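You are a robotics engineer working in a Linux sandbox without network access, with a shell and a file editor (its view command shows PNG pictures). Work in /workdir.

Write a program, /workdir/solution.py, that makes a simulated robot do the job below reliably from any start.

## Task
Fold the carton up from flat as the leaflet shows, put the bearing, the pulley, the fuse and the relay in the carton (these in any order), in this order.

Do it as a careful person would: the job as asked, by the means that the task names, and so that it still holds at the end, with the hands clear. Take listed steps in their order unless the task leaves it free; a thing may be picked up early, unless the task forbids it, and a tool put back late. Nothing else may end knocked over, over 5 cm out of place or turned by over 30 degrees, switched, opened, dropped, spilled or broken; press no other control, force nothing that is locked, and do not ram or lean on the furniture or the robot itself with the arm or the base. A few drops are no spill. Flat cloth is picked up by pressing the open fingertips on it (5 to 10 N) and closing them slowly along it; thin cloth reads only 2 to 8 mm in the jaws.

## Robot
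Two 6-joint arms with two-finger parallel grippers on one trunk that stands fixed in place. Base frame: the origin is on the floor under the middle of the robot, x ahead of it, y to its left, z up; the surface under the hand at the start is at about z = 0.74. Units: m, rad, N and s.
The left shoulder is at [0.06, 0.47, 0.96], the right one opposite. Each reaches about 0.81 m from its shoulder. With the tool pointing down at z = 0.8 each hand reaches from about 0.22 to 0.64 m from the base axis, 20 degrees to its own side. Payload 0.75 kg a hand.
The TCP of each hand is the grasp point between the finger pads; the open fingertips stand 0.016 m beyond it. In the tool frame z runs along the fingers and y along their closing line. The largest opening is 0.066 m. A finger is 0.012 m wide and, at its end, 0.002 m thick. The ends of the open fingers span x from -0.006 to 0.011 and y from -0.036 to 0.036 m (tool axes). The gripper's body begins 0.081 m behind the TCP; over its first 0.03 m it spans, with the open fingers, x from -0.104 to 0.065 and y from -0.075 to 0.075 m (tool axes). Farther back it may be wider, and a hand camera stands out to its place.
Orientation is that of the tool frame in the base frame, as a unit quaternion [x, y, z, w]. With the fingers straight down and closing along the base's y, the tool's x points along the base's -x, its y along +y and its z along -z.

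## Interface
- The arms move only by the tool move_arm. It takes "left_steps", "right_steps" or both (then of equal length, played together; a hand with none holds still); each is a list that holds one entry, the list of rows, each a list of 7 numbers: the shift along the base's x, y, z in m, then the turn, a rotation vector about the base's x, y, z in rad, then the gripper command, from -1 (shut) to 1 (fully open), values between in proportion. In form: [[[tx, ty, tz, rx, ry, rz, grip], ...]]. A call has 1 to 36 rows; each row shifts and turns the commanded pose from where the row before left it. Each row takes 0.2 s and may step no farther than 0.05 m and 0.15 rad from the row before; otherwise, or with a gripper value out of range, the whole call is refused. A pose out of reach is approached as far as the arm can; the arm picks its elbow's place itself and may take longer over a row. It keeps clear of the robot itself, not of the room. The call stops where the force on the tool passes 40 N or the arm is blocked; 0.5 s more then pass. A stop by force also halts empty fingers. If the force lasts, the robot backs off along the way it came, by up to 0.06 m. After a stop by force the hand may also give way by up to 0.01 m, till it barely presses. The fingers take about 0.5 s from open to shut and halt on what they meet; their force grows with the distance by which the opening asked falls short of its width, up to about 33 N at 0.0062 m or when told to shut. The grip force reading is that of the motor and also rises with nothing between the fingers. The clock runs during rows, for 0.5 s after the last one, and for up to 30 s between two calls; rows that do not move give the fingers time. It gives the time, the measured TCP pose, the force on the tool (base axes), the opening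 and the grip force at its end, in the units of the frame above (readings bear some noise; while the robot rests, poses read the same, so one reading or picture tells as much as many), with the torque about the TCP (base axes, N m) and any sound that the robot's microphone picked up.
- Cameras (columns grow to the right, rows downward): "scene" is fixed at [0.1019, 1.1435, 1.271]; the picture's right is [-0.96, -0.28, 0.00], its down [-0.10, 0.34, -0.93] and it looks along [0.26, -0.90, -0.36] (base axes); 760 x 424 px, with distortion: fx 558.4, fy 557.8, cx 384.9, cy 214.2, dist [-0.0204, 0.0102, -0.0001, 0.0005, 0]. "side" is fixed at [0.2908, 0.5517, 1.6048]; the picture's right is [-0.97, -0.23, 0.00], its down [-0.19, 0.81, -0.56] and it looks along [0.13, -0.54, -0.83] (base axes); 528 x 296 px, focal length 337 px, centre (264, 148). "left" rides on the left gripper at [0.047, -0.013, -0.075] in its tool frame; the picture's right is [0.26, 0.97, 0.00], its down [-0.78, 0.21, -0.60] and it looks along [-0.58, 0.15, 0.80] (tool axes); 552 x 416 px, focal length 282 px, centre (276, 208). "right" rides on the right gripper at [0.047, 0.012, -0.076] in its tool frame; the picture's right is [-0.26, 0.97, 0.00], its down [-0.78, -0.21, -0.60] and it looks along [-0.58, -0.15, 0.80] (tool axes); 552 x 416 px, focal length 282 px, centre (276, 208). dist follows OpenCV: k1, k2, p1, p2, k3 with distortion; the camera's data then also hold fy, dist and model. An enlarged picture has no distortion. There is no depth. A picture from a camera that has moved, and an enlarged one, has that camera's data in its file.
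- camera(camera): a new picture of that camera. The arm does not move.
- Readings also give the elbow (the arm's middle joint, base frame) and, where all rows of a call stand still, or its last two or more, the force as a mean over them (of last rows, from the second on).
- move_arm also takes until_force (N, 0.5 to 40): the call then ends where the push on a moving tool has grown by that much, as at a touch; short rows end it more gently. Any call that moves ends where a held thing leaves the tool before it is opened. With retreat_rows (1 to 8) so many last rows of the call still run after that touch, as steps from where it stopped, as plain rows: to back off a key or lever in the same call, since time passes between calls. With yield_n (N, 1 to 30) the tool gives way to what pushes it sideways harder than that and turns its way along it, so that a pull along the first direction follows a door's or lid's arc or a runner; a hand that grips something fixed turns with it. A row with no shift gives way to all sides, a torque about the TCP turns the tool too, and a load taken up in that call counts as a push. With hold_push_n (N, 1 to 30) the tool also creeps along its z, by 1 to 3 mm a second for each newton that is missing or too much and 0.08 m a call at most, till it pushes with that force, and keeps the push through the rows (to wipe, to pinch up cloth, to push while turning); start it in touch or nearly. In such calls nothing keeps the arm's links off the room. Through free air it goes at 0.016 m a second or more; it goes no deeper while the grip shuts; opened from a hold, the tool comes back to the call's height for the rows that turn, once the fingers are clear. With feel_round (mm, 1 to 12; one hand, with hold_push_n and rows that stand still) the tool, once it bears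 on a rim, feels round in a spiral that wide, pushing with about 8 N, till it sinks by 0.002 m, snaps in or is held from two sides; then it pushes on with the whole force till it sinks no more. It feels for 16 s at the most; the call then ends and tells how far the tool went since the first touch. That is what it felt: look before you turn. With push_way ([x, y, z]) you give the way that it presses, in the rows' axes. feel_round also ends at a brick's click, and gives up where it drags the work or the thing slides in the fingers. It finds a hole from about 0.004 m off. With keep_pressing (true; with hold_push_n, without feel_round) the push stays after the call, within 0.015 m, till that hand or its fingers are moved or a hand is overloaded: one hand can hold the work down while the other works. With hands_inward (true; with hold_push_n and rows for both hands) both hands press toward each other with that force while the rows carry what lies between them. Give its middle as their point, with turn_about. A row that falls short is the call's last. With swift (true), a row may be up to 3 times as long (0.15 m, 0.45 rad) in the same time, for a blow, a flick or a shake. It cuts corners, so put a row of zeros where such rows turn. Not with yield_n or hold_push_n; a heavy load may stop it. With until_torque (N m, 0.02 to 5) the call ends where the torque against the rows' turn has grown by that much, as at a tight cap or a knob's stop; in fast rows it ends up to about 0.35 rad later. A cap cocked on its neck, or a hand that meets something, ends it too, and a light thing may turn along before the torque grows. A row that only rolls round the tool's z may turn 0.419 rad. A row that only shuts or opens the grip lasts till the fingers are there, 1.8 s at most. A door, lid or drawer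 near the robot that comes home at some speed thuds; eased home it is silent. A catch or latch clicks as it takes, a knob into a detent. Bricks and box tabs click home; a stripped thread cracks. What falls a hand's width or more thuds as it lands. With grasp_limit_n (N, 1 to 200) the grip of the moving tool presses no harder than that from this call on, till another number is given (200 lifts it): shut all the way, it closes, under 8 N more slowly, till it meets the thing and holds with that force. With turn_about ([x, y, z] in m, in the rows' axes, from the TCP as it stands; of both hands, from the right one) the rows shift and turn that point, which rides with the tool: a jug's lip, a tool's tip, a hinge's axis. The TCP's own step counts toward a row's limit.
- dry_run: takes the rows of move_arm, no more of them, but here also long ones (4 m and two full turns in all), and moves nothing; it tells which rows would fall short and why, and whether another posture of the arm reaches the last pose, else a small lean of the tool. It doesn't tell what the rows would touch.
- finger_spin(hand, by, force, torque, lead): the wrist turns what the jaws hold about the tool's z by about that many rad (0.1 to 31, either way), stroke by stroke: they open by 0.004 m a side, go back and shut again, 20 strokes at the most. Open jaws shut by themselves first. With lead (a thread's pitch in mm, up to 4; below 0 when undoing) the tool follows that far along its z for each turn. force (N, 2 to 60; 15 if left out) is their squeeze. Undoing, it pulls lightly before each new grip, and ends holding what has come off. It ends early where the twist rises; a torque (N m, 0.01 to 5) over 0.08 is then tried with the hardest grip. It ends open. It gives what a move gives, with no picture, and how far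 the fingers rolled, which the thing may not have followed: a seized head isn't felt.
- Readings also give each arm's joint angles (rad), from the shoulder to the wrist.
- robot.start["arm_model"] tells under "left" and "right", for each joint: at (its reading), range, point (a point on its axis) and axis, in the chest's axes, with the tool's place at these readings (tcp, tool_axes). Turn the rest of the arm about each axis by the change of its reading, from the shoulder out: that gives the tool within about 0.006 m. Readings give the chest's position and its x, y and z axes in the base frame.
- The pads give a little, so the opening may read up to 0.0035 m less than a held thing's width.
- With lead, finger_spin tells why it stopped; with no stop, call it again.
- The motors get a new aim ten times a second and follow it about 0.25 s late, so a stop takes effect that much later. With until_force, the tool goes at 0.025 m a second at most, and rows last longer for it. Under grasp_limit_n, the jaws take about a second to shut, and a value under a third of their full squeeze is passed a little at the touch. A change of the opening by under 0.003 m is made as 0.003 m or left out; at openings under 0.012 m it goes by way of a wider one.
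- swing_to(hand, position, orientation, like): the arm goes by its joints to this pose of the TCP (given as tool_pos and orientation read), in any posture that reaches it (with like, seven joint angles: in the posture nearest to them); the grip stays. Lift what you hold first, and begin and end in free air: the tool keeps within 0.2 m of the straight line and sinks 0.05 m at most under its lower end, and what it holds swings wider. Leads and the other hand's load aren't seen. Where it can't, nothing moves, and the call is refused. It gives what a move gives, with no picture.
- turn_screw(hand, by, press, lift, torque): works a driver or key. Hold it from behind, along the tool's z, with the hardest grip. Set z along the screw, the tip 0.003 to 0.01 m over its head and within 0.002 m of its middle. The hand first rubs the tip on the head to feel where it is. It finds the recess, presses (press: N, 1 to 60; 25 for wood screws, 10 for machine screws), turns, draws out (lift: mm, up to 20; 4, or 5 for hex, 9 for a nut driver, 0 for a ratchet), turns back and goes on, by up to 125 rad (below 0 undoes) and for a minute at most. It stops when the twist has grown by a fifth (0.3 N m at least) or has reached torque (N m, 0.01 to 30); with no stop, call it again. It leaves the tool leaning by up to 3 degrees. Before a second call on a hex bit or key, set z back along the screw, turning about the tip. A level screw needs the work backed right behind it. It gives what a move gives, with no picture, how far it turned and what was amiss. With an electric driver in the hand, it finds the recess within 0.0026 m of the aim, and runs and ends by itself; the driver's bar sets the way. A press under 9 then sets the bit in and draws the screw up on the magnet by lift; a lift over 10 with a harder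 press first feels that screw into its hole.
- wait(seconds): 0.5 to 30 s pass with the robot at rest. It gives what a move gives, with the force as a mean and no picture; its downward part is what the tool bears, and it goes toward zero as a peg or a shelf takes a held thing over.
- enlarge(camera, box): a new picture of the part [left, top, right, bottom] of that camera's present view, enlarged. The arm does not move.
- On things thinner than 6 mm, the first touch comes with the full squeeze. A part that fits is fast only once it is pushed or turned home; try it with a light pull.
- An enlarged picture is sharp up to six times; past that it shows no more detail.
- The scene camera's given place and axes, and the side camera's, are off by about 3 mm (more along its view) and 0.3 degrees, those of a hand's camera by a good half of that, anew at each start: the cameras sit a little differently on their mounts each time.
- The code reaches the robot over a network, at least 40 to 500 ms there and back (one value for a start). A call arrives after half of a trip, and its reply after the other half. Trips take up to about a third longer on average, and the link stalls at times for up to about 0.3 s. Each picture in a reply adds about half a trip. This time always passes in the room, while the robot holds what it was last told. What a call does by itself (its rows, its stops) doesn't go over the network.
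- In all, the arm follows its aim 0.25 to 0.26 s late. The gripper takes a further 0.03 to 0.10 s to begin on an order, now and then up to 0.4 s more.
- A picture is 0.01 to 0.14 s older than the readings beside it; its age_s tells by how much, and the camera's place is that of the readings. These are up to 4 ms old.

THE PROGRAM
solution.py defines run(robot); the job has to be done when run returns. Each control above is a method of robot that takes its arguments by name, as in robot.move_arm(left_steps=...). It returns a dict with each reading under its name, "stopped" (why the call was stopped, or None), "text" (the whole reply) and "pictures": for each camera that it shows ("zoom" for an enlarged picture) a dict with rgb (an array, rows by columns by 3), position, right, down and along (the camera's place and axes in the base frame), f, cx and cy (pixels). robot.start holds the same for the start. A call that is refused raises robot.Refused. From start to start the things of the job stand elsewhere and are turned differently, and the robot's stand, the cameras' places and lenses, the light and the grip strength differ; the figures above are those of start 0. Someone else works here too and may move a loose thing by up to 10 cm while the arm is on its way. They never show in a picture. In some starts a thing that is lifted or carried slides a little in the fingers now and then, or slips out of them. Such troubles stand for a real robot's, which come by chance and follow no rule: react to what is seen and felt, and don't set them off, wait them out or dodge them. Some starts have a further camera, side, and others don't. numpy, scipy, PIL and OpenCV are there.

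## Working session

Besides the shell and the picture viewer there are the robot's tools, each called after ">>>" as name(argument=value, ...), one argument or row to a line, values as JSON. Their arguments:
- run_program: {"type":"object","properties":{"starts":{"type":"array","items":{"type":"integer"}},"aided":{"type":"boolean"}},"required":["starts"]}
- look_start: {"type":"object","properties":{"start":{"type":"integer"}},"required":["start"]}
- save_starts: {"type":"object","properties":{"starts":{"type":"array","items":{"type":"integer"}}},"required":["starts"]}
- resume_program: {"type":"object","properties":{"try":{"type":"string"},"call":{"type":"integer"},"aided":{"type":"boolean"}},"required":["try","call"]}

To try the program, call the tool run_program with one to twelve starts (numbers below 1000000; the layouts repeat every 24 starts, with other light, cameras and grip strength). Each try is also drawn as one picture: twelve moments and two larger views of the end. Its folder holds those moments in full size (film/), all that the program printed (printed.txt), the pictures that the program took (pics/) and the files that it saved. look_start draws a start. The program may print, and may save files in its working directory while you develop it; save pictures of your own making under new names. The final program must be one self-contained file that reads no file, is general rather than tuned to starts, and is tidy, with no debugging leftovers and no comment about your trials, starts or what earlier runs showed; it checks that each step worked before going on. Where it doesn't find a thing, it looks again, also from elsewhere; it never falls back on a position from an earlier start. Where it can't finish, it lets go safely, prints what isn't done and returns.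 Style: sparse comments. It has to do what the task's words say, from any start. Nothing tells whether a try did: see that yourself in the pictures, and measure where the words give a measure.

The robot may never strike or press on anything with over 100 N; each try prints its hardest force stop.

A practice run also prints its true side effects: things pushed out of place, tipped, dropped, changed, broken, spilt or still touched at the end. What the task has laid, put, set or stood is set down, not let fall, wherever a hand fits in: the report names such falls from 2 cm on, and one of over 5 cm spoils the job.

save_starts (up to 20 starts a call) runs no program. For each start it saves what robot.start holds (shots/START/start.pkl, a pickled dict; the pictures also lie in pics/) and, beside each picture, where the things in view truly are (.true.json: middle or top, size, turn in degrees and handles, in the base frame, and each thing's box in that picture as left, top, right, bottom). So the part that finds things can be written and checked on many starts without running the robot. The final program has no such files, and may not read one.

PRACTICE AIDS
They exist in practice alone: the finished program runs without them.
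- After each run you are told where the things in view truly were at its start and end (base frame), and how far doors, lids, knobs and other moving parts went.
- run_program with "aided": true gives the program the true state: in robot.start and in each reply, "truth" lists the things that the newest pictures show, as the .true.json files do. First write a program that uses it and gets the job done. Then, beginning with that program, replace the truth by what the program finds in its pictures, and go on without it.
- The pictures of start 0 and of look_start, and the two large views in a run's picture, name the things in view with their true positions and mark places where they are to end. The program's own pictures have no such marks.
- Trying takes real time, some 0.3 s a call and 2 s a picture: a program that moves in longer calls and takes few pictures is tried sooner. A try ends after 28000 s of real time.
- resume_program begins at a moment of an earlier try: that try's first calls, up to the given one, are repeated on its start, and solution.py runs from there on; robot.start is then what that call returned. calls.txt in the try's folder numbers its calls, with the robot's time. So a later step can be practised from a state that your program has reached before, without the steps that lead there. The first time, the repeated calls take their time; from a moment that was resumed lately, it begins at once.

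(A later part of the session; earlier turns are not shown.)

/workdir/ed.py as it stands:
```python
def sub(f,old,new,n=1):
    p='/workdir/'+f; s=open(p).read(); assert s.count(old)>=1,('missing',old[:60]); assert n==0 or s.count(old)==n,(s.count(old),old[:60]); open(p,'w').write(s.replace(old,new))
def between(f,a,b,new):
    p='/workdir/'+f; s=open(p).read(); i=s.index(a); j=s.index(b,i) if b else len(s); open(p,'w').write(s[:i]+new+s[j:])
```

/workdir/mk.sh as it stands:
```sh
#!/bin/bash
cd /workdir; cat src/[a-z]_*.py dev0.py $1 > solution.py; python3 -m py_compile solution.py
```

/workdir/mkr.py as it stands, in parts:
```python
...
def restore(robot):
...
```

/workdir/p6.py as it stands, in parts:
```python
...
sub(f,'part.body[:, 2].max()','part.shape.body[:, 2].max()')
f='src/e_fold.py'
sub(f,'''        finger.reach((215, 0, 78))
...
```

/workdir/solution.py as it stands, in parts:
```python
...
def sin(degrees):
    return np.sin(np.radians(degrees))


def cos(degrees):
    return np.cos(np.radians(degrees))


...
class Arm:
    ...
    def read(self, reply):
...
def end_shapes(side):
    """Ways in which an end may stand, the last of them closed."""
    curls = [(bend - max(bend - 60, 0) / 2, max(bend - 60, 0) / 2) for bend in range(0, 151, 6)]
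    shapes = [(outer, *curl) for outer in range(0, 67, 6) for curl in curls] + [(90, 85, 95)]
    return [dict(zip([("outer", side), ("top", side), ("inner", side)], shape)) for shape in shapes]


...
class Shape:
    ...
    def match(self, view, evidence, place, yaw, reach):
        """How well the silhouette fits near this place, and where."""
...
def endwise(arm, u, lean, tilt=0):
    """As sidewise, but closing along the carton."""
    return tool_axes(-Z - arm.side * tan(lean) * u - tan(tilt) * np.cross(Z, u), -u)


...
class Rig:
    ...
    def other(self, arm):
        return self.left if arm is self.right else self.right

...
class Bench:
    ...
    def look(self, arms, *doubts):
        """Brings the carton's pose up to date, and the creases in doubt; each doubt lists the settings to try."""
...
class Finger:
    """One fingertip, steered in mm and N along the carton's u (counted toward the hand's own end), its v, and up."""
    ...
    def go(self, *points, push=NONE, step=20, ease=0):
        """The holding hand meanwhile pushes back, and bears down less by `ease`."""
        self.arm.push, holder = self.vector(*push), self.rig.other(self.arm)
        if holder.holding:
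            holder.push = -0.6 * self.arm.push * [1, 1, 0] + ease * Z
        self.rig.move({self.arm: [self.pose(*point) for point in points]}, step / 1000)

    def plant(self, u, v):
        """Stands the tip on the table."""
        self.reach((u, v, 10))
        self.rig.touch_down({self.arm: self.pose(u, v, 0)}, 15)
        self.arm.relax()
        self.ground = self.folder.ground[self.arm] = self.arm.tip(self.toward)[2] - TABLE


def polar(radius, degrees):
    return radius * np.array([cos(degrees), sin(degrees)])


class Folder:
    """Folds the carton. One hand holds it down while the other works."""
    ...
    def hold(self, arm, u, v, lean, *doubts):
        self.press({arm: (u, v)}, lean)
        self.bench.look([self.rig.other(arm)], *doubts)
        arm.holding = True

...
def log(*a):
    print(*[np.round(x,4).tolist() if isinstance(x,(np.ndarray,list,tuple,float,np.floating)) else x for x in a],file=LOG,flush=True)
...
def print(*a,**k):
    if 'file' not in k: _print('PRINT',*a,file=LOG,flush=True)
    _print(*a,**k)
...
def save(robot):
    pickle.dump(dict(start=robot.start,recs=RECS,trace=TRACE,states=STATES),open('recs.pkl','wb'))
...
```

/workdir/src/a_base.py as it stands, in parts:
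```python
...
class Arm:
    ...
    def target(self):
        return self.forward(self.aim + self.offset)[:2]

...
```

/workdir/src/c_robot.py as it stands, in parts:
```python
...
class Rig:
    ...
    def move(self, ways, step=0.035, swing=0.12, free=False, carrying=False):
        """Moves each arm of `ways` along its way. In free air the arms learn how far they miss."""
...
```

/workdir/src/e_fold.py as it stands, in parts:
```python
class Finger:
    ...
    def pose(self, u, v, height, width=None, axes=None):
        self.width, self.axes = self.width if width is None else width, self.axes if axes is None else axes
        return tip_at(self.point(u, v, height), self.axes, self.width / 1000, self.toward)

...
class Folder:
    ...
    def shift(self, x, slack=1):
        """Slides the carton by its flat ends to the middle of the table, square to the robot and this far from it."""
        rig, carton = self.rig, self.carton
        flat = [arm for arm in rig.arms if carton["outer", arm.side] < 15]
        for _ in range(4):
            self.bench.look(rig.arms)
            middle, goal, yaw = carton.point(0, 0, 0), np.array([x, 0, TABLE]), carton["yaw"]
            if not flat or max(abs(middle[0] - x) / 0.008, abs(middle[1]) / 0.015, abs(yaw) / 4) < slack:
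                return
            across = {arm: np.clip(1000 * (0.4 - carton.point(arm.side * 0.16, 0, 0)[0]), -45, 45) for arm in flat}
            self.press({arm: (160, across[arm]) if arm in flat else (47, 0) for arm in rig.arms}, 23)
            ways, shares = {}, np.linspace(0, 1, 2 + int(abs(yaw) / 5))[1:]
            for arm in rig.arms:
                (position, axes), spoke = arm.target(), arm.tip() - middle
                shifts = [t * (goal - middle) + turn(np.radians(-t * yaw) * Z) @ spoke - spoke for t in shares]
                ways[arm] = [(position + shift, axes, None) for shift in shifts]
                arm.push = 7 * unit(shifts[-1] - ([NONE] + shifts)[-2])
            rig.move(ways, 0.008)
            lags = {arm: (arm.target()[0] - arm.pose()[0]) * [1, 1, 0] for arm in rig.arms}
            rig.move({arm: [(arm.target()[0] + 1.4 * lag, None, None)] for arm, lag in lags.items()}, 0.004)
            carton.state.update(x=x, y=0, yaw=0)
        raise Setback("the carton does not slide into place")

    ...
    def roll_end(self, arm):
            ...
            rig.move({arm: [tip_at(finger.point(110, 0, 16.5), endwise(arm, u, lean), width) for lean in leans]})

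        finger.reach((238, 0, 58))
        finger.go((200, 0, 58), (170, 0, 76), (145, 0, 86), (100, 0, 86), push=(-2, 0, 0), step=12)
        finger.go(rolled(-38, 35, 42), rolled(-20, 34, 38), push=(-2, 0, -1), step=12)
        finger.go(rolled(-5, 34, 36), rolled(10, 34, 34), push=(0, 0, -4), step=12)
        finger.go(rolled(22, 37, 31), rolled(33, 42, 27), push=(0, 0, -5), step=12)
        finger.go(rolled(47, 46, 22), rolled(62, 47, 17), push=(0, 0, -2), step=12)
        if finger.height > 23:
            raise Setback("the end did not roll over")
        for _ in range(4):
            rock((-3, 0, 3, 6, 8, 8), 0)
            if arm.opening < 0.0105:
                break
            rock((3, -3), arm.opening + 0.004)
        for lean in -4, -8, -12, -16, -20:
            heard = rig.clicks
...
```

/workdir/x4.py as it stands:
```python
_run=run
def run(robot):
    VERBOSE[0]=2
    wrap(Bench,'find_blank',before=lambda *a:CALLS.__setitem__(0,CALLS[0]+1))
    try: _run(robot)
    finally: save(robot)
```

```bash
cd /workdir; python3 - <<'EOF'
from ed import *
f='src/e_fold.py'
sub(f,'''            lags = {arm: (arm.target()[0] - arm.pose()[0]) * [1, 1, 0] for arm in rig.arms}
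            rig.move({arm: [(arm.target()[0] + 1.4 * lag, None, None)] for arm, lag in lags.items()}, 0.004)
''','')
sub(f,'finger.height > 23:','finger.height > 24:')
EOF
./mk.sh x4.py; cat sm.sh
```

```text
#!/bin/bash
# summary of all logs of a run number
for d in /workdir/runs/$1*; do echo "## $(basename $d) calls $(wc -l < $d/calls.txt) $(grep -h '^edge' $d/log.txt)"; awk '/^==/{c=$2} /^[0-9]+ /{c=$1} /^STOP/&&!/left the tool/{print substr($0,1,90)} /^PRINT/{print c, substr($0,7,130)}' $d/log.txt | sed 's/Trying to //; s/(the readings.*//'; grep -A12 Traceback $d/printed.txt; done
```

>>> run_program(
  starts=[181,183,188,175,178,169],
  aided=true,
)

```text
start 181: the program ran to its end; ended at 790 s after 409 calls; force stops 0; side effects: none; picture: runs/088_start181/film.png
truly, at the start (base frame, m): carton middle [0.489, 0.0, 0.741], turned -98.0 degrees; bearing middle [0.47, 0.335, 0.75], turned -13.0 degrees; carton inside top [0.493, 0.0, 0.743], turned -98.0 degrees; pulley middle [0.365, 0.371, 0.755], turned -135.0 degrees; fuse middle [0.446, -0.34, 0.754], turned 72.0 degrees; relay middle [0.439, -0.469, 0.756], turned -129.0 degrees; carton left front ear middle [0.405, 0.162, 0.741], turned to 0.0 degrees (shut 90.0, open 0.0); carton right front ear middle [0.366, -0.134, 0.741], turned to 0.0 degrees (shut 90.0, open 0.0); carton front wall middle [0.384, 0.014, 0.741], turned to 0.0 degrees (shut 90.0, open 0.0); carton left outer wall middle [0.508, 0.146, 0.741], turned to 0.0 degrees (shut 90.0, open 0.0); carton left wall top middle [0.513, 0.178, 0.741], turned to 0.0 degrees (shut 90.0, open 0.0); carton right outer wall middle [0.469, -0.146, 0.741], turned to 0.0 degrees (shut 90.0, open 0.0); carton right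 wall top middle [0.465, -0.178, 0.741], turned to 0.0 degrees (shut 90.0, open 0.0); carton right inner wall middle [0.461, -0.21, 0.741], turned to 0.0 degrees (shut 90.0, open 0.0); carton left inner wall middle [0.517, 0.21, 0.741], turned to 0.0 degrees (shut 90.0, open 0.0); carton right back ear middle [0.572, -0.162, 0.741], turned to 0.0 degrees (shut 90.0, open 0.0)
truly, at the end (base frame, m): carton middle [0.398, -0.006, 0.741], turned -88.0 degrees; bearing middle [0.359, 0.051, 0.753], turned -3.0 degrees; carton inside top [0.402, -0.006, 0.743], turned -88.0 degrees; pulley middle [0.422, 0.051, 0.758], turned -114.0 degrees; fuse middle [0.395, -0.065, 0.757], turned 2.0 degrees; relay middle [0.387, -0.008, 0.759], turned -178.0 degrees; carton right wall top middle [0.402, -0.122, 0.799], turned to 92.7 degrees (shut 90.0, open 0.0); carton left wall top middle [0.394, 0.109, 0.799], turned to 91.6 degrees (shut 90.0, open 0.0); carton right outer wall middle [0.402, -0.125, 0.771], turned to 89.5 degrees (shut 90.0, open 0.0); carton left outer wall middle [0.394, 0.112, 0.771], turned to 89.5 degrees (shut 90.0, open 0.0); carton right inner wall middle [0.402, -0.118, 0.771], turned to 86.6 degrees (shut 90.0, open 0.0); carton right front ear middle [0.36, -0.123, 0.77], turned to 89.6 degrees (shut 90.0, open 0.0); carton left inner wall middle [0.394, 0.105, 0.771], turned to 87.7 degrees (shut 90.0, open 0.0); carton right back ear middle [0.444, -0.12, 0.77], turned to 89.6 degrees (shut 90.0, open 0.0); carton left back ear middle [0.436, 0.11, 0.77], turned to 89.6 degrees (shut 90.0, open 0.0); carton left front ear middle [0.352, 0.107, 0.77], turned to 89.6 degrees (shut 90.0, open 0.0)
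truly, parts that move: carton left front ear turns from 90 (shut) to 0 (open) degrees: 0 at the start, -75.5 to 162.1 on the way, 89.6 at the end; carton right front ear turns from 90 (shut) to 0 (open) degrees: 0 at the start, -75.5 to 161.7 on the way, 89.6 at the end; carton front wall turns from 90 (shut) to 0 (open) degrees: 0 at the start, 0 to 160.5 on the way, 89.3 at the end; carton left outer wall turns from 90 (shut) to 0 (open) degrees: 0 at the start, -0.3 to 90.4 on the way, 89.5 at the end; carton left wall top turns from 90 (shut) to 0 (open) degrees: 0 at the start, 0 to 98.9 on the way, 91.6 at the end; carton right outer wall turns from 90 (shut) to 0 (open) degrees: 0 at the start, -3.1 to 90.5 on the way, 89.5 at the end; carton right wall top turns from 90 (shut) to 0 (open) degrees: 0 at the start, 0 to 99.3 on the way, 92.7 at the end; carton right inner wall turns from 90 (shut) to 0 (open) degrees: 0 at the start, 0 to 108.9 on the way, 86.6 at the end
The carton is folded and holds all four parts.

start 183: the program ran to its end; ended at 950 s after 510 calls; force stops 0; side effects: none; picture: runs/088_start183/film.png
truly, at the start (base frame, m): carton middle [0.499, 0.077, 0.741], turned 75.0 degrees; bearing middle [0.62, 0.459, 0.75], turned -21.0 degrees; carton inside top [0.495, 0.078, 0.743], turned 75.0 degrees; pulley middle [0.442, 0.319, 0.755], turned -48.0 degrees; fuse middle [0.479, -0.253, 0.754], turned 83.0 degrees; relay middle [0.698, -0.187, 0.756], turned -131.0 degrees; carton right back ear middle [0.436, 0.248, 0.741], turned to 0.0 degrees (shut 90.0, open 0.0); carton right wall top middle [0.545, 0.251, 0.741], turned to 0.0 degrees (shut 90.0, open 0.0); carton right outer wall middle [0.536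, 0.219, 0.741], turned to 0.0 degrees (shut 90.0, open 0.0); carton right inner wall middle [0.553, 0.281, 0.741], turned to 0.0 degrees (shut 90.0, open 0.0); carton back wall middle [0.397, 0.103, 0.741], turned to 0.0 degrees (shut 90.0, open 0.0); carton left back ear middle [0.36, -0.041, 0.741], turned to 0.0 degrees (shut 90.0, open 0.0); carton right front ear middle [0.638, 0.195, 0.741], turned to 0.0 degrees (shut 90.0, open 0.0); carton left wall top middle [0.453, -0.097, 0.741], turned to 0.0 degrees (shut 90.0, open 0.0); carton left inner wall middle [0.445, -0.128, 0.741], turned to 0.0 degrees (shut 90.0, open 0.0); carton left outer wall middle [0.461, -0.066, 0.741], turned to 0.0 degrees (shut 90.0, open 0.0)
truly, at the end (base frame, m): carton middle [0.426, -0.008, 0.741], turned 90.0 degrees; bearing middle [0.392, 0.048, 0.753], turned -17.0 degrees; carton inside top [0.422, -0.008, 0.743], turned 90.0 degrees; pulley middle [0.457, 0.047, 0.758], turned -44.0 degrees; fuse middle [0.42, -0.064, 0.757], turned -1.0 degrees; relay middle [0.414, -0.009, 0.759], turned 179.0 degrees; carton left wall top middle [0.426, -0.123, 0.799], turned to 92.8 degrees (shut 90.0, open 0.0); carton right wall top middle [0.427, 0.107, 0.8], turned to 87.7 degrees (shut 90.0, open 0.0); carton left outer wall middle [0.426, -0.127, 0.771], turned to 89.5 degrees (shut 90.0, open 0.0); carton right outer wall middle [0.427, 0.11, 0.771], turned to 89.5 degrees (shut 90.0, open 0.0); carton left inner wall middle [0.426, -0.12, 0.771], turned to 86.5 degrees (shut 90.0, open 0.0); carton left back ear middle [0.384, -0.123, 0.77], turned to 89.6 degrees (shut 90.0, open 0.0); carton right inner wall middle [0.427, 0.103, 0.771], turned to 91.5 degrees (shut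 90.0, open 0.0); carton left front ear middle [0.468, -0.123, 0.77], turned to 89.6 degrees (shut 90.0, open 0.0); carton right back ear middle [0.385, 0.107, 0.77], turned to 89.6 degrees (shut 90.0, open 0.0); carton right front ear middle [0.469, 0.107, 0.77], turned to 89.6 degrees (shut 90.0, open 0.0)
truly, parts that move: carton right back ear turns from 90 (shut) to 0 (open) degrees: 0 at the start, -75 to 160.3 on the way, 89.6 at the end; carton right wall top turns from 90 (shut) to 0 (open) degrees: 0 at the start, -0.4 to 98.4 on the way, 87.7 at the end; carton right outer wall turns from 90 (shut) to 0 (open) degrees: 0 at the start, -0.1 to 90.5 on the way, 89.5 at the end; carton right inner wall turns from 90 (shut) to 0 (open) degrees: 0 at the start, -0.4 to 112.3 on the way, 91.5 at the end; carton back wall turns from 90 (shut) to 0 (open) degrees: 0 at the start, -0.2 to 160.3 on the way, 89.3 at the end; carton left back ear turns from 90 (shut) to 0 (open) degrees: 0 at the start, -75 to 162.2 on the way, 89.6 at the end; carton right front ear turns from 90 (shut) to 0 (open) degrees: 0 at the start, -55 to 160.9 on the way, 89.6 at the end; carton left wall top turns from 90 (shut) to 0 (open) degrees: 0 at the start, -0.5 to 98.8 on the way, 92.8 at the end
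Trying to roll the left end over: the end slips off the finger.
Trying to put the relay in the carton: the jaws missed the relay.
The carton is folded and holds all four parts.

start 188: the program ran to its end; ended at 872 s after 464 calls; force stops 0; side effects: none; picture: runs/088_start188/film.png
truly, at the start (base frame, m): carton middle [0.48, 0.051, 0.741], turned -119.0 degrees; bearing middle [0.575, 0.407, 0.75], turned -175.0 degrees; carton inside top [0.483, 0.049, 0.743], turned -119.0 degrees; pulley middle [0.386, 0.297, 0.755], turned 13.0 degrees; fuse middle [0.602, -0.366, 0.754], turned -69.0 degrees; relay middle [0.377, -0.419, 0.756], turned 149.0 degrees; carton front wall middle [0.388, 0.103, 0.741], turned to 0.0 degrees (shut 90.0, open 0.0); carton left front ear middle [0.461, 0.233, 0.741], turned to 0.0 degrees (shut 90.0, open 0.0); carton right front ear middle [0.316, -0.029, 0.741], turned to 0.0 degrees (shut 90.0, open 0.0); carton right inner wall middle [0.377, -0.134, 0.741], turned to 0.0 degrees (shut 90.0, open 0.0); carton left outer wall middle [0.551, 0.18, 0.741], turned to 0.0 degrees (shut 90.0, open 0.0); carton right wall top middle [0.393, -0.106, 0.741], turned to 0.0 degrees (shut 90.0, open 0.0); carton right outer wall middle [0.409, -0.078, 0.741], turned to 0.0 degrees (shut 90.0, open 0.0); carton left wall top middle [0.567, 0.209, 0.741], turned to 0.0 degrees (shut 90.0, open 0.0); carton left inner wall middle [0.583, 0.237, 0.741], turned to 0.0 degrees (shut 90.0, open 0.0); carton right back ear middle [0.499, -0.13, 0.741], turned to 0.0 degrees (shut 90.0, open 0.0)
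truly, at the end (base frame, m): carton middle [0.392, -0.002, 0.741], turned -87.0 degrees; bearing middle [0.352, 0.053, 0.753], turned -163.0 degrees; carton inside top [0.396, -0.001, 0.743], turned -87.0 degrees; pulley middle [0.417, 0.056, 0.758], turned 27.0 degrees; fuse middle [0.388, -0.059, 0.757], turned 3.0 degrees; relay middle [0.383, 0.002, 0.759], turned -176.0 degrees; carton right wall top middle [0.398, -0.117, 0.799], turned to 92.3 degrees (shut 90.0, open 0.0); carton left wall top middle [0.385, 0.113, 0.799], turned to 91.7 degrees (shut 90.0, open 0.0); carton right outer wall middle [0.398, -0.12, 0.771], turned to 89.5 degrees (shut 90.0, open 0.0); carton left outer wall middle [0.385, 0.117, 0.771], turned to 89.5 degrees (shut 90.0, open 0.0); carton right inner wall middle [0.398, -0.113, 0.771], turned to 86.9 degrees (shut 90.0, open 0.0); carton right front ear middle [0.356, -0.119, 0.77], turned to 89.6 degrees (shut 90.0, open 0.0); carton left inner wall middle [0.386, 0.11, 0.771], turned to 87.6 degrees (shut 90.0, open 0.0); carton right back ear middle [0.44, -0.114, 0.77], turned to 89.6 degrees (shut 90.0, open 0.0); carton left back ear middle [0.428, 0.116, 0.77], turned to 89.6 degrees (shut 90.0, open 0.0); carton left front ear middle [0.343, 0.111, 0.77], turned to 89.6 degrees (shut 90.0, open 0.0)
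truly, parts that move: carton front wall turns from 90 (shut) to 0 (open) degrees: 0 at the start, 0 to 159.8 on the way, 89.4 at the end; carton left front ear turns from 90 (shut) to 0 (open) degrees: 0 at the start, -73.1 to 162.1 on the way, 89.6 at the end; carton right front ear turns from 90 (shut) to 0 (open) degrees: 0 at the start, -73.1 to 160.9 on the way, 89.6 at the end; carton right inner wall turns from 90 (shut) to 0 (open) degrees: 0 at the start, 0 to 110.8 on the way, 86.9 at the end; carton left outer wall turns from 90 (shut) to 0 (open) degrees: 0 at the start, -0.1 to 90.5 on the way, 89.5 at the end; carton right wall top turns from 90 (shut) to 0 (open) degrees: 0 at the start, -0.2 to 99.4 on the way, 92.3 at the end; carton right outer wall turns from 90 (shut) to 0 (open) degrees: 0 at the start, -2.9 to 90.5 on the way, 89.5 at the end; carton left wall top turns from 90 (shut) to 0 (open) degrees: 0 at the start, 0 to 98.2 on the way, 91.7 at the end
Trying to move the fuse aside: the jaws missed the fuse.
Trying to raise the front wall: the wall did not come up with its ear.
The carton is folded and holds all four parts.

start 175: the program ran to its end; ended at 772 s after 461 calls; force stops 0; side effects: none; picture: runs/088_start175/film.png
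truly, at the start (base frame, m): carton middle [0.424, -0.059, 0.741], turned 86.0 degrees; bearing middle [0.265, 0.394, 0.75], turned -20.0 degrees; carton inside top [0.42, -0.058, 0.743], turned 86.0 degrees; pulley middle [0.443, 0.343, 0.755], turned -75.0 degrees; fuse middle [0.557, -0.304, 0.754], turned -150.0 degrees; relay middle [0.277, -0.263, 0.756], turned -42.0 degrees; carton right back ear middle [0.331, 0.098, 0.741], turned to 0.0 degrees (shut 90.0, open 0.0); carton left back ear middle [0.309, -0.2, 0.741], turned to 0.0 degrees (shut 90.0, open 0.0); carton back wall middle [0.319, -0.051, 0.741], turned to 0.0 degrees (shut 90.0, open 0.0); carton right wall top middle [0.438, 0.121, 0.741], turned to 0.0 degrees (shut 90.0, open 0.0); carton right inner wall middle [0.44, 0.152, 0.741], turned to 0.0 degrees (shut 90.0, open 0.0); carton right outer wall middle [0.435, 0.088, 0.741], turned to 0.0 degrees (shut 90.0, open 0.0); carton left outer wall middle [0.413, -0.206, 0.741], turned to 0.0 degrees (shut 90.0, open 0.0); carton left wall top middle [0.411, -0.238, 0.741], turned to 0.0 degrees (shut 90.0, open 0.0); carton left inner wall middle [0.409, -0.27, 0.741], turned to 0.0 degrees (shut 90.0, open 0.0); carton left front ear middle [0.517, -0.215, 0.741], turned to 0.0 degrees (shut 90.0, open 0.0)
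truly, at the end (base frame, m): carton middle [0.394, -0.002, 0.741], turned 94.0 degrees; bearing middle [0.352, 0.05, 0.753], turned 12.0 degrees; carton inside top [0.39, -0.002, 0.743], turned 94.0 degrees; pulley middle [0.416, 0.057, 0.758], turned -51.0 degrees; fuse middle [0.396, -0.06, 0.757], turned -176.0 degrees; relay middle [0.398, -0.006, 0.759], turned 5.0 degrees; carton left wall top middle [0.403, -0.116, 0.799], turned to 91.7 degrees (shut 90.0, open 0.0); carton right wall top middle [0.385, 0.113, 0.799], turned to 91.4 degrees (shut 90.0, open 0.0); carton left outer wall middle [0.403, -0.12, 0.771], turned to 89.5 degrees (shut 90.0, open 0.0); carton right outer wall middle [0.384, 0.117, 0.771], turned to 89.5 degrees (shut 90.0, open 0.0); carton left inner wall middle [0.402, -0.113, 0.771], turned to 87.6 degrees (shut 90.0, open 0.0); carton left back ear middle [0.361, -0.12, 0.77], turned to 89.6 degrees (shut 90.0, open 0.0); carton right inner wall middle [0.385, 0.109, 0.771], turned to 87.9 degrees (shut 90.0, open 0.0); carton right front ear middle [0.427, 0.116, 0.77], turned to 89.6 degrees (shut 90.0, open 0.0); carton left front ear middle [0.445, -0.113, 0.77], turned to 89.6 degrees (shut 90.0, open 0.0); carton right back ear middle [0.343, 0.11, 0.77], turned to 89.6 degrees (shut 90.0, open 0.0)
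truly, parts that move: carton right back ear turns from 90 (shut) to 0 (open) degrees: 0 at the start, -74.6 to 162.7 on the way, 89.6 at the end; carton left back ear turns from 90 (shut) to 0 (open) degrees: 0 at the start, -74.6 to 161.2 on the way, 89.6 at the end; carton back wall turns from 90 (shut) to 0 (open) degrees: 0 at the start, 0 to 160.2 on the way, 89.3 at the end; carton right wall top turns from 90 (shut) to 0 (open) degrees: 0 at the start, 0 to 99 on the way, 91.4 at the end; carton right inner wall turns from 90 (shut) to 0 (open) degrees: 0 at the start, -0.1 to 109.9 on the way, 87.9 at the end; carton right outer wall turns from 90 (shut) to 0 (open) degrees: 0 at the start, -0.1 to 90.5 on the way, 89.5 at the end; carton left outer wall turns from 90 (shut) to 0 (open) degrees: 0 at the start, -2.5 to 90.5 on the way, 89.5 at the end; carton left wall top turns from 90 (shut) to 0 (open) degrees: 0 at the start, 0 to 99.5 on the way, 91.7 at the end
Trying to move the pulley aside: stopped in row 3 (left hand): the held thing left the tool.
The carton is folded and holds all four parts.

start 178: the program ran to its end; ended at 807 s after 427 calls; force stops 0; side effects: none; picture: runs/088_start178/film.png
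truly, at the start (base frame, m): carton middle [0.411, -0.012, 0.741], turned -109.0 degrees; bearing middle [0.311, 0.418, 0.75], turned -43.0 degrees; carton inside top [0.414, -0.013, 0.743], turned -109.0 degrees; pulley middle [0.347, 0.306, 0.755], turned -117.0 degrees; fuse middle [0.392, -0.296, 0.754], turned -19.0 degrees; relay middle [0.589, -0.386, 0.756], turned 122.0 degrees; carton right outer wall middle [0.363, -0.152, 0.741], turned to 0.0 degrees (shut 90.0, open 0.0); carton right wall top middle [0.353, -0.182, 0.741], turned to 0.0 degrees (shut 90.0, open 0.0); carton right front ear middle [0.264, -0.12, 0.741], turned to 0.0 degrees (shut 90.0, open 0.0); carton right inner wall middle [0.342, -0.213, 0.741], turned to 0.0 degrees (shut 90.0, open 0.0); carton right back ear middle [0.461, -0.187, 0.741], turned to 0.0 degrees (shut 90.0, open 0.0); carton front wall middle [0.311, 0.022, 0.741], turned to 0.0 degrees (shut 90.0, open 0.0); carton left front ear middle [0.36, 0.163, 0.741], turned to 0.0 degrees (shut 90.0, open 0.0); carton back wall middle [0.511, -0.046, 0.741], turned to 0.0 degrees (shut 90.0, open 0.0); carton left outer wall middle [0.458, 0.127, 0.741], turned to 0.0 degrees (shut 90.0, open 0.0); carton left wall top middle [0.469, 0.158, 0.741], turned to 0.0 degrees (shut 90.0, open 0.0)
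truly, at the end (base frame, m): carton middle [0.4, 0.004, 0.741], turned -89.0 degrees; bearing middle [0.363, 0.062, 0.753], turned -30.0 degrees; carton inside top [0.404, 0.004, 0.743], turned -89.0 degrees; pulley middle [0.428, 0.06, 0.758], turned -107.0 degrees; fuse middle [0.391, -0.055, 0.757], turned 1.0 degrees; relay middle [0.387, 0.001, 0.759], turned -179.0 degrees; carton left wall top middle [0.398, 0.119, 0.8], turned to 90.4 degrees (shut 90.0, open 0.0); carton right wall top middle [0.402, -0.111, 0.799], turned to 92.6 degrees (shut 90.0, open 0.0); carton left outer wall middle [0.398, 0.123, 0.771], turned to 89.5 degrees (shut 90.0, open 0.0); carton right outer wall middle [0.402, -0.114, 0.771], turned to 89.5 degrees (shut 90.0, open 0.0); carton left inner wall middle [0.398, 0.116, 0.771], turned to 88.9 degrees (shut 90.0, open 0.0); carton right inner wall middle [0.402, -0.107, 0.771], turned to 86.7 degrees (shut 90.0, open 0.0); carton right front ear middle [0.36, -0.112, 0.77], turned to 89.6 degrees (shut 90.0, open 0.0); carton left front ear middle [0.356, 0.119, 0.77], turned to 89.6 degrees (shut 90.0, open 0.0); carton left back ear middle [0.44, 0.12, 0.77], turned to 89.6 degrees (shut 90.0, open 0.0); carton right back ear middle [0.444, -0.11, 0.77], turned to 89.6 degrees (shut 90.0, open 0.0)
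truly, parts that move: carton right outer wall turns from 90 (shut) to 0 (open) degrees: 0 at the start, -2.4 to 90.5 on the way, 89.5 at the end; carton right wall top turns from 90 (shut) to 0 (open) degrees: 0 at the start, 0 to 99.1 on the way, 92.6 at the end; carton right front ear turns from 90 (shut) to 0 (open) degrees: 0 at the start, -69.6 to 160.1 on the way, 89.6 at the end; carton right inner wall turns from 90 (shut) to 0 (open) degrees: 0 at the start, 0 to 110.1 on the way, 86.7 at the end; carton right back ear turns from 90 (shut) to 0 (open) degrees: 0 at the start, -71.4 to 162.8 on the way, 89.6 at the end; carton front wall turns from 90 (shut) to 0 (open) degrees: 0 at the start, 0 to 158.9 on the way, 89.3 at the end; carton left front ear turns from 90 (shut) to 0 (open) degrees: 0 at the start, -69.6 to 160.5 on the way, 89.6 at the end; carton back wall turns from 90 (shut) to 0 (open) degrees: 0 at the start, 0 to 159.1 on the way, 89.3 at the end
The carton is folded and holds all four parts.

start 169: the program ran to its end; ended at 990 s after 507 calls; force stops 0; side effects: none; picture: runs/088_start169/film.png
truly, at the start (base frame, m): carton middle [0.515, -0.007, 0.741], turned -92.0 degrees; bearing middle [0.648, 0.269, 0.75], turned 8.0 degrees; carton inside top [0.519, -0.008, 0.743], turned -92.0 degrees; pulley middle [0.471, 0.318, 0.755], turned 171.0 degrees; fuse middle [0.408, -0.442, 0.754], turned -135.0 degrees; relay middle [0.593, -0.323, 0.756], turned 159.0 degrees; carton left front ear middle [0.416, 0.146, 0.741], turned to 0.0 degrees (shut 90.0, open 0.0); carton left wall top middle [0.522, 0.172, 0.741], turned to 0.0 degrees (shut 90.0, open 0.0); carton left outer wall middle [0.521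, 0.14, 0.741], turned to 0.0 degrees (shut 90.0, open 0.0); carton left inner wall middle [0.523, 0.204, 0.741], turned to 0.0 degrees (shut 90.0, open 0.0); carton right front ear middle [0.404, -0.153, 0.741], turned to 0.0 degrees (shut 90.0, open 0.0); carton front wall middle [0.409, -0.003, 0.741], turned to 0.0 degrees (shut 90.0, open 0.0); carton right inner wall middle [0.506, -0.219, 0.741], turned to 0.0 degrees (shut 90.0, open 0.0); carton right wall top middle [0.507, -0.187, 0.741], turned to 0.0 degrees (shut 90.0, open 0.0); carton right outer wall middle [0.509, -0.155, 0.741], turned to 0.0 degrees (shut 90.0, open 0.0); carton left back ear middle [0.625, 0.138, 0.741], turned to 0.0 degrees (shut 90.0, open 0.0)
truly, at the end (base frame, m): carton middle [0.4, -0.012, 0.741], turned -86.0 degrees; bearing middle [0.357, 0.04, 0.753], turned 18.0 degrees; carton inside top [0.404, -0.012, 0.743], turned -86.0 degrees; pulley middle [0.421, 0.045, 0.758], turned -176.0 degrees; fuse middle [0.397, -0.071, 0.757], turned -177.0 degrees; relay middle [0.384, -0.014, 0.759], turned -176.0 degrees; carton right wall top middle [0.408, -0.127, 0.799], turned to 92.5 degrees (shut 90.0, open 0.0); carton left wall top middle [0.392, 0.103, 0.799], turned to 91.9 degrees (shut 90.0, open 0.0); carton right outer wall middle [0.408, -0.13, 0.771], turned to 89.5 degrees (shut 90.0, open 0.0); carton left outer wall middle [0.392, 0.106, 0.771], turned to 89.5 degrees (shut 90.0, open 0.0); carton right inner wall middle [0.407, -0.123, 0.771], turned to 86.8 degrees (shut 90.0, open 0.0); carton right front ear middle [0.366, -0.13, 0.77], turned to 89.6 degrees (shut 90.0, open 0.0); carton left inner wall middle [0.392, 0.099, 0.771], turned to 87.4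 degrees (shut 90.0, open 0.0); carton left back ear middle [0.434, 0.106, 0.77], turned to 89.6 degrees (shut 90.0, open 0.0); carton right back ear middle [0.45, -0.124, 0.77], turned to 89.6 degrees (shut 90.0, open 0.0); carton left front ear middle [0.35, 0.1, 0.77], turned to 89.6 degrees (shut 90.0, open 0.0)
truly, parts that move: carton left front ear turns from 90 (shut) to 0 (open) degrees: 0 at the start, -75 to 163.5 on the way, 89.6 at the end; carton left wall top turns from 90 (shut) to 0 (open) degrees: 0 at the start, -0.6 to 98.2 on the way, 91.9 at the end; carton left outer wall turns from 90 (shut) to 0 (open) degrees: 0 at the start, -0.2 to 90.4 on the way, 89.5 at the end; carton left inner wall turns from 90 (shut) to 0 (open) degrees: 0 at the start, -0.6 to 109.6 on the way, 87.4 at the end; carton right front ear turns from 90 (shut) to 0 (open) degrees: 0 at the start, -75 to 161.5 on the way, 89.6 at the end; carton front wall turns from 90 (shut) to 0 (open) degrees: 0 at the start, 0 to 160.3 on the way, 89.3 at the end; carton right inner wall turns from 90 (shut) to 0 (open) degrees: 0 at the start, 0 to 109.1 on the way, 86.8 at the end; carton right wall top turns from 90 (shut) to 0 (open) degrees: 0 at the start, 0 to 99.4 on the way, 92.5 at the end
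Trying to raise the back wall: the wall sprang too far back.
Trying to roll the left end over: the end slips off the finger.
The carton is folded and holds all four parts.
```

```bash
cd /workdir; ./sm.sh 088; for d in runs/088*; do echo $d; grep -B2 sweep_ear $d/log.txt | grep " at " | cut -c1-110 | sed 's/^ *//; s/w0 \[[^]]*\]//' | paste - - ; done
```

```text
## 088_start169 calls 507 edge 0.284
178 raise the back wall: the wall sprang too far back.
290 roll the left end over: the end slips off the finger.
505 The carton is folded and holds all four parts.
## 088_start175 calls 461 edge 0.204
32 move the pulley aside: stopped in row 3 (left hand): the held thing left the tool.
459 The carton is folded and holds all four parts.
## 088_start178 calls 427 edge 0.24
425 The carton is folded and holds all four parts.
## 088_start181 calls 409 edge 0.24
407 The carton is folded and holds all four parts.
## 088_start183 calls 510 edge 0.332
283 roll the left end over: the end slips off the finger.
437 put the relay in the carton: the jaws missed the relay.
508 The carton is folded and holds all four parts.
## 088_start188 calls 464 edge 0.292
51 move the fuse aside: the jaws missed the fuse.
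102 raise the front wall: the wall did not come up with its ear.
462 The carton is folded and holds all four parts.
runs/088_start169
[66, -62, 36] at [66, -60, 36] lag2  18 lfe=164	[144, -38, 40] at [143, -37, 39] lag1  18 lfe=84
[66, 59, 35] at [68, 58, 34] lag2  17 bw=82 lbe=160	[144, 35, 37] at [143, 36, 37] lag1  17 lbe=83
[66, -62, 36] at [67, -59, 37] lag3  18 rfe=162	[144, -38, 40] at [143, -38, 39] lag1  17 fw=80 rfe=85
[66, 62, 36] at [69, 62, 36] lag3  17 rbe=163	[144, 39, 40] at [144, 39, 41] lag1  16 bw=78 rbe=84
runs/088_start175
[66, -61, 36] at [66, -59, 36] lag2  18 fw=82 lfe=163	[144, -38, 39] at [144, -37, 39] lag0  18 lfe=83
[66, 58, 34] at [67, 58, 34] lag1  15 bw=83 lbe=162	[144, 34, 35] at [145, 35, 35] lag2  16 lbe=82
[66, -61, 35] at [68, -58, 34] lag4  18 fw=83 rfe=161	[144, -37, 39] at [144, -37, 39] lag0  18 fw=80 rfe=82
[66, 61, 36] at [69, 62, 35] lag3  15 bw=82 rbe=163	[144, 38, 39] at [144, 37, 41] lag2  15 bw=78 rbe=84
runs/088_start178
[66, -60, 35] at [66, -56, 35] lag4  16 lfe=160	[144, -36, 38] at [143, -36, 38] lag1  16 lfe=84
[66, 58, 34] at [68, 58, 33] lag3  19 bw=84 lbe=162	[144, 34, 36] at [144, 35, 34] lag2  18 bw=83 lbe=84
[66, -62, 36] at [66, -58, 38] lag5  17 fw=81 rfe=160	[144, -38, 40] at [144, -38, 40] lag1  17 fw=78 rfe=83
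[66, 61, 36] at [67, 62, 36] lag2  15 bw=82 rbe=163	[144, 38, 39] at [145, 39, 39] lag1  15 bw=79 rbe=84
runs/088_start181
[66, -60, 35] at [65, -57, 36] lag3  20 fw=83 lfe=162	[144, -36, 37] at [143, -35, 37] lag1  19 lfe=84
[66, 58, 34] at [68, 57, 33] lag3  19 bw=84 lbe=160	[144, 34, 36] at [145, 33, 36] lag2  17 bw=83 lbe=82
[66, -62, 36] at [67, -59, 36] lag3  16 fw=82 rfe=162	[144, -38, 40] at [144, -38, 40] lag0  15 fw=78 rfe=84
[66, 62, 36] at [68, 60, 36] lag3  17 bw=82 rbe=162	[144, 38, 40] at [142, 38, 41] lag2  17 bw=80 rbe=85
runs/088_start183
[66, -60, 35] at [66, -58, 35] lag2  19 lfe=160	[144, -37, 38] at [143, -36, 38] lag1  19 fw=80 lfe=82
[66, 59, 35] at [68, 58, 34] lag3  16 bw=82 lbe=161	[144, 36, 37] at [145, 36, 36] lag2  15 lbe=83
[66, -62, 36] at [68, -60, 37] lag3  20 fw=82 rfe=162	[144, -39, 40] at [144, -39, 40] lag1  20 fw=79 rfe=83
[66, 61, 36] at [67, 60, 35] lag3  17 bw=81 rbe=161	[144, 38, 39] at [145, 38, 40] lag1  17 bw=77 rbe=83
runs/088_start188
[66, -60, 35] at [68, -58, 34] lag3  16 fw=81 lfe=162	[144, -36, 37] at [143, -36, 36] lag2  17 fw=79 lfe=84
[66, 60, 35] at [67, 58, 35] lag2  15 bw=81 lbe=158	[144, 36, 38] at [143, 37, 39] lag1  15 lbe=81
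[66, -63, 36] at [65, -60, 36] lag3  16 fw=82 rfe=161	[144, -39, 41] at [141, -38, 41] lag3  17 fw=79 rfe=83
[66, 62, 36] at [67, 64, 35] lag2  17 bw=78 rbe=165	[144, 39, 41] at [142, 39, 39] lag2  17 bw=76 rbe=85
```

```bash
cd /workdir; for s in 183 169; do sed -n '/roll the left end over$/,/raise_end left/p' runs/088_start$s/log.txt | sed 's/ bw=[0-9]* fw=[0-9]* lbe=[0-9]* lfe=[0-9]*//; s/ rbe=[0-9]* rfe=[0-9]*//' | cut -c1-130 | head -62; done
```

```text
== 249 roll the left end over
249 look lr [415, 2] 0.9 z0.3 q0.99 n309 low=-1 lwt=8 liw=-6 | c=[418, -1] 0
249 look lr [415, 2] 0.9 z0.3 q0.99 n309 | c=[418, -1] 0 
  press r z4.5 v-5 F[-9, -10, 16] r0.49 
253 look l [415, 3] 0.9 z0.3 q0.97 n151 | c=[419, 0] 0 
253 look l [415, 3] 0.9 z0.3 q0.97 n152 low=-1 lwt=8 liw=-6 | c=[419, 0] 0
  plant [247, -4, 0] ground 0.7 F 14
    [238, 0, 0] at [237, -4, 0] lag4 w66 [-6, 11, 6] 12 rbe=82
    [234, 0, 26] at [231, 0, 25] lag3 w66 [0, 9, -5] 10 liw=7 low=4 lwt=8
    [228, 0, 39] at [208, -13, 39] lag24 w66 [1, -1, -6] 17 liw=0 low=0 lwt=0
    [217, 0, 52] at [205, -11, 47] lag17 w66 [1, -1, -6] 13 
    [197, 0, 57] at [187, -8, 56] lag13 w66 [-8, 6, 2] 15 
    [258, 0, 38] at [258, 2, 39] lag2 w66 [7, -4, -3] 11 
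261 lift_flap left  | 
263 look l [416, 3] 0.8 z0.6 q0.88 n139 low=4 lwt=1 liw=-7 | c=[420, -2] 0
  plant [246, -2, 0] ground 0.6 F 14
    [238, 0, 0] at [234, -5, 0] lag6 w66 [-4, 8, 5] 17 
    [234, 0, 27] at [229, -2, 27] lag5 w66 [-1, 7, -5] 12 liw=8 low=5 lwt=8
    [228, 0, 39] at [225, -2, 36] lag5 w66 [1, 6, -6] 10 liw=10 low=7 lwt=10
    [217, 0, 52] at [204, -10, 47] lag17 w66 [0, 0, -7] 8 liw=0 low=0 lwt=0
    [197, 0, 57] at [187, -8, 56] lag13 w66 [-7, 6, 1] 9 
    [258, 0, 38] at [258, 0, 37] lag1 w66 [8, -3, -4] 12 
271 lift_flap left  | 
273 look l [416, 3] 0.6 z0.8 q0.96 n135 low=6 lwt=-2 liw=-6 | c=[421, -4] -1
  plant [244, -4, 0] ground 0.8 F 15
    [238, 0, 0] at [231, -3, 0] lag8 w66 [-8, 11, 3] 6 
    [234, 0, 27] at [226, -3, 29] lag8 w66 [0, 7, -6] 8 liw=7 low=7 lwt=7
    [228, 0, 39] at [208, -13, 37] lag24 w66 [0, 0, -7] 11 liw=0 low=0 lwt=0
    [217, 0, 52] at [203, -10, 48] lag17 w66 [5, -4, -4] 9 
    [197, 0, 57] at [186, -7, 56] lag13 w66 [-7, 6, 2] 12 
    [258, 0, 38] at [259, 1, 38] lag2 w66 [8, -5, -4] 8 
281 lift_flap left  | 
283 look l [416, 3] 0.6 z1.3 q0.98 n133 low=5 lwt=6 liw=-9 | c=[421, -6] -1
PRINT Trying to roll the left end over: the end slips off the finger.
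289 look lr [418, -4] -0.0 z0.3 q0.97 n314 low=-1 lwt=10 liw=-9 | c=[421, -6] -1
289 look lr [418, -4] -0.0 z0.3 q0.98 n314 | c=[421, -6] -1 
  press r z4.3 v-4 F[-8, -7, 16] r0.49 
294 look l [419, -2] 0.1 z0.1 q0.99 n144 | c=[422, -6] -1 
294 look l [419, -2] 0.1 z0.2 q0.99 n144 low=-2 lwt=8 liw=-6 | c=[422, -6] -1
  plant [245, -4, 0] ground 0.8 F 16
    [238, 0, 0] at [237, -3, 1] lag3 w66 [-8, 11, 5] 18 
    [234, 0, 25] at [232, 0, 25] lag2 w66 [0, 8, -6] 14 liw=8 low=3 lwt=9
    [228, 0, 39] at [207, -11, 38] lag23 w66 [1, 0, -6] 15 liw=0 low=0 lwt=0
    [217, 0, 52] at [203, -11, 47] lag18 w66 [0, 0, -5] 19 
    [197, 0, 57] at [185, -7, 57] lag14 w66 [-7, 6, 2] 16 
    [258, 0, 38] at [259, 1, 40] lag2 w66 [8, -4, -4] 17 
302 lift_flap left  | 
304 look l [419, -2] -0.2 z0.2 q0.88 n152 low=-3 lwt=5 liw=-0 | c=[423, -5] -1
  plant [245, -3, 0] ground 0.6 F 15
    [238, 0, 0] at [236, -2, 0] lag2 w66 [-5, 11, 9] 14 
    [234, 0, 24] at [232, 1, 23] lag3 w66 [0, 8, -5] 18 liw=8 low=3 lwt=8
    [228, 0, 39] at [227, 1, 37] lag3 w66 [2, 8, -5] 19 liw=12 low=6 lwt=12 rfe=82
    [217, 0, 52] at [219, 0, 48] lag4 w66 [1, 6, -4] 16 liw=15 low=5 lwt=24
    [197, 0, 57] at [192, 0, 60] lag6 w66 [-6, 10, 7] 16 lwt=60 low=0
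    [258, 0, 38] at [257, 1, 39] lag2 w66 [9, -5, -4] 17 lwt=26 liw=0
312 lift_flap left  | 
314 look l [420, -2] -0.4 z0.4 q0.85 n140 low=5 lwt=21 liw=-5 | c=[425, -6] -1 lwt=26
314 look l [420, -2] -0.6 z0.5 q0.80 n158 low=-0 lwt=23 liw=1 | c=[425, -6] -1 lwt=26
    [178, 0, 6] at [179, -1, 6] lag1 w66 [-6, 5, 4] 14 low=5 lwt=34
    [162, 0, 25] at [166, 5, 26] lag7 w66 [0, 4, -8] 14 low=28 lwt=28
    [147, 0, 42] at [145, 3, 45] lag5 w66 [0, 3, -7] 15 low=57 lwt=27
    [127, 0, 50] at [122, 1, 55] lag7 w66 [-8, 7, 4] 14 lbe=88 lfe=88 low=85
== 256 roll the left end over
256 look lr [391, -3] 2.1 z0.5 q0.97 n369 low=-1 lwt=6 liw=-5 | c=[398, -6] 2
256 look lr [391, -3] 2.1 z0.5 q0.97 n369 | c=[398, -6] 2 
  press r z3.9 v-4 F[-5, -8, 16] r0.47 
260 look l [392, -2] 2.1 z0.5 q0.99 n169 | c=[399, -6] 2 
260 look l [392, -2] 2.1 z0.5 q0.99 n169 low=-1 lwt=8 liw=-6 | c=[399, -6] 2
  plant [246, -2, 0] ground 0.1 F 13
    [238, 0, 0] at [238, -2, 0] lag1 w66 [-10, 15, 12] 17 
    [234, 0, 26] at [234, -1, 24] lag2 w66 [-1, 8, -6] 11 liw=8 low=4 lwt=8
    [228, 0, 39] at [228, -2, 36] lag4 w66 [1, 9, -5] 11 liw=12 low=6 lwt=12
    [217, 0, 52] at [207, -11, 46] lag16 w66 [-1, 0, -8] 10 low=0 liw=0 lwt=0
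    [197, 0, 57] at [189, -8, 56] lag12 w66 [-8, 7, 2] 11 
    [258, 0, 38] at [258, 1, 38] lag1 w66 [8, -5, -5] 10 
268 lift_flap left  | 
270 look l [392, -2] 2.0 z0.7 q0.96 n168 low=-1 lwt=7 liw=-4 | c=[399, -7] 2
  plant [247, -3, 0] ground -0.0 F 16
    [238, 0, 0] at [236, -4, 0] lag4 w66 [-10, 13, 9] 13 rfe=84
    [234, 0, 25] at [232, -3, 24] lag4 w66 [-2, 7, -6] 10 lbe=82 liw=6 low=5 lwt=7
    [228, 0, 39] at [227, -3, 36] lag4 w66 [1, 7, -6] 10 liw=10 low=7 lwt=11
    [217, 0, 52] at [208, -12, 46] lag16 w66 [0, 1, -6] 11 low=0 liw=0 lwt=0
    [197, 0, 57] at [189, -9, 56] lag12 w66 [-7, 6, 0] 6 
    [258, 0, 38] at [258, -1, 38] lag1 w66 [8, -4, -4] 8 
278 lift_flap left  | 
280 look l [392, -2] 2.0 z0.8 q0.89 n173 low=-2 lwt=6 liw=3 | c=[399, -9] 2
  plant [247, -3, 0] ground 0.0 F 17
    [238, 0, 4] at [223, -8, 6] lag17 w66 [0, 1, -6] 8 
    [235, 0, 21] at [220, -8, 23] lag18 w66 [-1, 1, -6] 7 
    [228, 0, 39] at [213, -12, 37] lag19 w66 [-1, 1, -6] 7 
    [217, 0, 52] at [208, -11, 46] lag16 w66 [-1, 0, -6] 7 
    [197, 0, 57] at [188, -8, 56] lag12 w66 [-7, 5, 1] 9 
    [258, 0, 38] at [259, 0, 38] lag1 w66 [8, -6, -4] 10 
288 lift_flap left  | 
290 look l [392, -2] 2.0 z0.8 q0.95 n169 low=-3 lwt=10 liw=-2 | c=[399, -9] 2
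PRINT Trying to roll the left end over: the end slips off the finger.
296 look lr [391, -6] 2.0 z0.6 q0.98 n364 low=-1 lwt=5 liw=-5 | c=[398, -9] 2
296 look lr [391, -6] 2.0 z0.6 q0.98 n364 | c=[398, -9] 2 
  press r z4.2 v-5 F[-6, -6, 16] r0.47 
301 look l [392, -4] 2.0 z0.5 q0.98 n176 | c=[399, -9] 2 
301 look l [392, -4] 2.0 z0.5 q0.98 n176 low=-1 lwt=8 liw=-6 | c=[399, -9] 2
  plant [246, -4, 0] ground -0.0 F 16
    [238, 0, 0] at [237, -4, 0] lag4 w66 [-9, 13, 9] 18 
    [234, 0, 26] at [232, -3, 25] lag4 w66 [-1, 9, -7] 15 liw=8 low=4 lwt=8
    [228, 0, 39] at [229, -3, 35] lag5 w66 [-1, 9, -5] 13 liw=12 low=6 lwt=12
    [217, 0, 52] at [207, -12, 46] lag16 w66 [-1, 1, -6] 14 low=0 liw=0 lwt=0
    [197, 0, 57] at [188, -9, 56] lag13 w66 [-8, 6, 1] 14 
    [258, 0, 38] at [258, -1, 39] lag1 w66 [9, -5, -4] 13 
309 lift_flap left  | 
311 look l [392, -4] 1.9 z0.7 q0.97 n175 low=-1 lwt=6 liw=-3 | c=[400, -9] 2
  plant [246, -4, 0] ground 0.2 F 17
    [238, 0, 0] at [235, -5, 0] lag6 w66 [-9, 13, 7] 12 
    [234, 0, 25] at [233, -5, 23] lag5 w66 [-2, 8, -6] 15 liw=7 low=4 lwt=7
    [228, 0, 39] at [228, -4, 35] lag6 w66 [-1, 8, -4] 15 liw=11 low=6 lwt=12
    [217, 0, 52] at [221, -5, 45] lag8 w66 [-1, 7, -4] 14 liw=15 low=5 lwt=22
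    [197, 0, 57] at [195, -4, 59] lag4 w66 [-10, 11, 8] 11 lwt=56 low=0
    [258, 0, 38] at [258, 0, 38] lag0 w66 [8, -5, -4] 13 lwt=24 liw=0
319 lift_flap left  | 
321 look l [392, -4] 1.9 z0.7 q0.94 n183 low=-0 lwt=29 liw=-5 | c=[400, -10] 2 lwt=24
321 look l [392, -4] 1.9 z0.7 q0.92 n183 low=-0 lwt=28 liw=-5 | c=[400, -10] 2 lwt=24
    [178, 0, 6] at [177, -1, 6] lag1 w66 [-6, 6, 3] 13 liw=3 low=6 lwt=32
    [162, 0, 25] at [166, 2, 26] lag4 w66 [-1, 4, -8] 13 low=28 lwt=26 liw=0
    [147, 0, 42] at [148, 1, 43] lag2 w66 [0, 4, -7] 14 low=54 lwt=25
    [127, 0, 50] at [126, -1, 52] lag2 w66 [-6, 8, 4] 13 lbe=87 lfe=87 low=80
```

```bash
cd /workdir; python3 - <<'EOF'
import glob,re,collections
out=collections.defaultdict(list)
for f in sorted(glob.glob('runs/0*/log.txt')):
    run=f.split('/')[1]
    if run[:3] not in ('058','061','063','078','080','084','088'): continue
    L=open(f).read().split('\n'); s=collections.defaultdict(str)
    for i,l in enumerate(L):
        m=re.match(r'\d+ lift_flap (\w+)',l)
        if m:
            k=m.group(1)[0]; t=L[i+1].split('|')[1] if '|' in L[i+1] else ''
            tot=sum(int(x) for x in re.findall(k+r'(?:ow|wt|iw)=(-?\d+)',t)); s[k]+='+' if tot>=9 else '-'
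        m=re.match(r'\d+ lift_ear right (-?1)',l)
        if m:
            k='f' if m.group(1)=='-1' else 'b'; t=L[i+1].split('|')[1] if '|' in L[i+1] else ''
            tot=sum(int(x) for x in re.findall('r'+k+r'e=(-?\d+)',t)); s[k]+='+' if tot>=10 else '-'
    for k in 'lrfb': out[k].append(s[k])
for k in out: print(k,' '.join(out[k]))
EOF
cat > y11.py <<'EOF'
import os
def lift(self, arm, forces):
    finger = Finger(self, arm, endwise(arm, self.carton.u, 14), 66, (1, 0))
    def edge(angle):
        outer = min(angle / 3, 6)
        out, up = polar(61, outer) + polar(np.interp(angle, [44, 60], [59, 54]), outer + angle)
        return 118 + out, 0, up
    finger.plant(244, 0)
    finger.go(*[edge(0)] * 2, push=(-10, 0, -2))
    for angles, force in zip(((2, 5, 8, 12, 16), (20, 24, 28), (33, 38, 44)),forces):
        push = -force * cos(angles[1] + 3), 0, -force * sin(angles[1] + 3)
        finger.go(*[edge(angle) for angle in angles], push=push, step=5)
    finger.go(*map(edge, (50, 56, 64)), push=(-7, 0, -3), step=5)
    finger.go((226, 0, 56), (258, 0, 38))
FORCES=(13,15,15)
def run(robot):
    VERBOSE[0]=2
    b,k=restore(robot); f=Folder(b); r=b.rig
    try:
        for arm in r.arms:
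            shapes=end_shapes(arm.side); b.look(r.arms,shapes); f.hold(r.other(arm),47,0,23)
            for _ in range(3):
                lift(f,arm,FORCES); b.look([arm],shapes)
                if sum(b.carton[k] for k in shapes[0])>11: break
    finally: save(robot)
EOF
python3 mkr.py 088_start169 256 y11.py >/dev/null; python3 -m py_compile solution.py
```

```text
l + + + + + + + + + + + + + + + + + + -+ + + + + + + ----+ + + + ----+ +
r + + +  + + + +  + + + + + ++ + + + + + + + ++ + + + + + + + +
f + + + + + -+ + + + + + + + + + + + + + + + + + + -++ + + -+ + -+ +
b + + + + + + + + + + + + + + + + + + + + + + + + + + + + + + +
```

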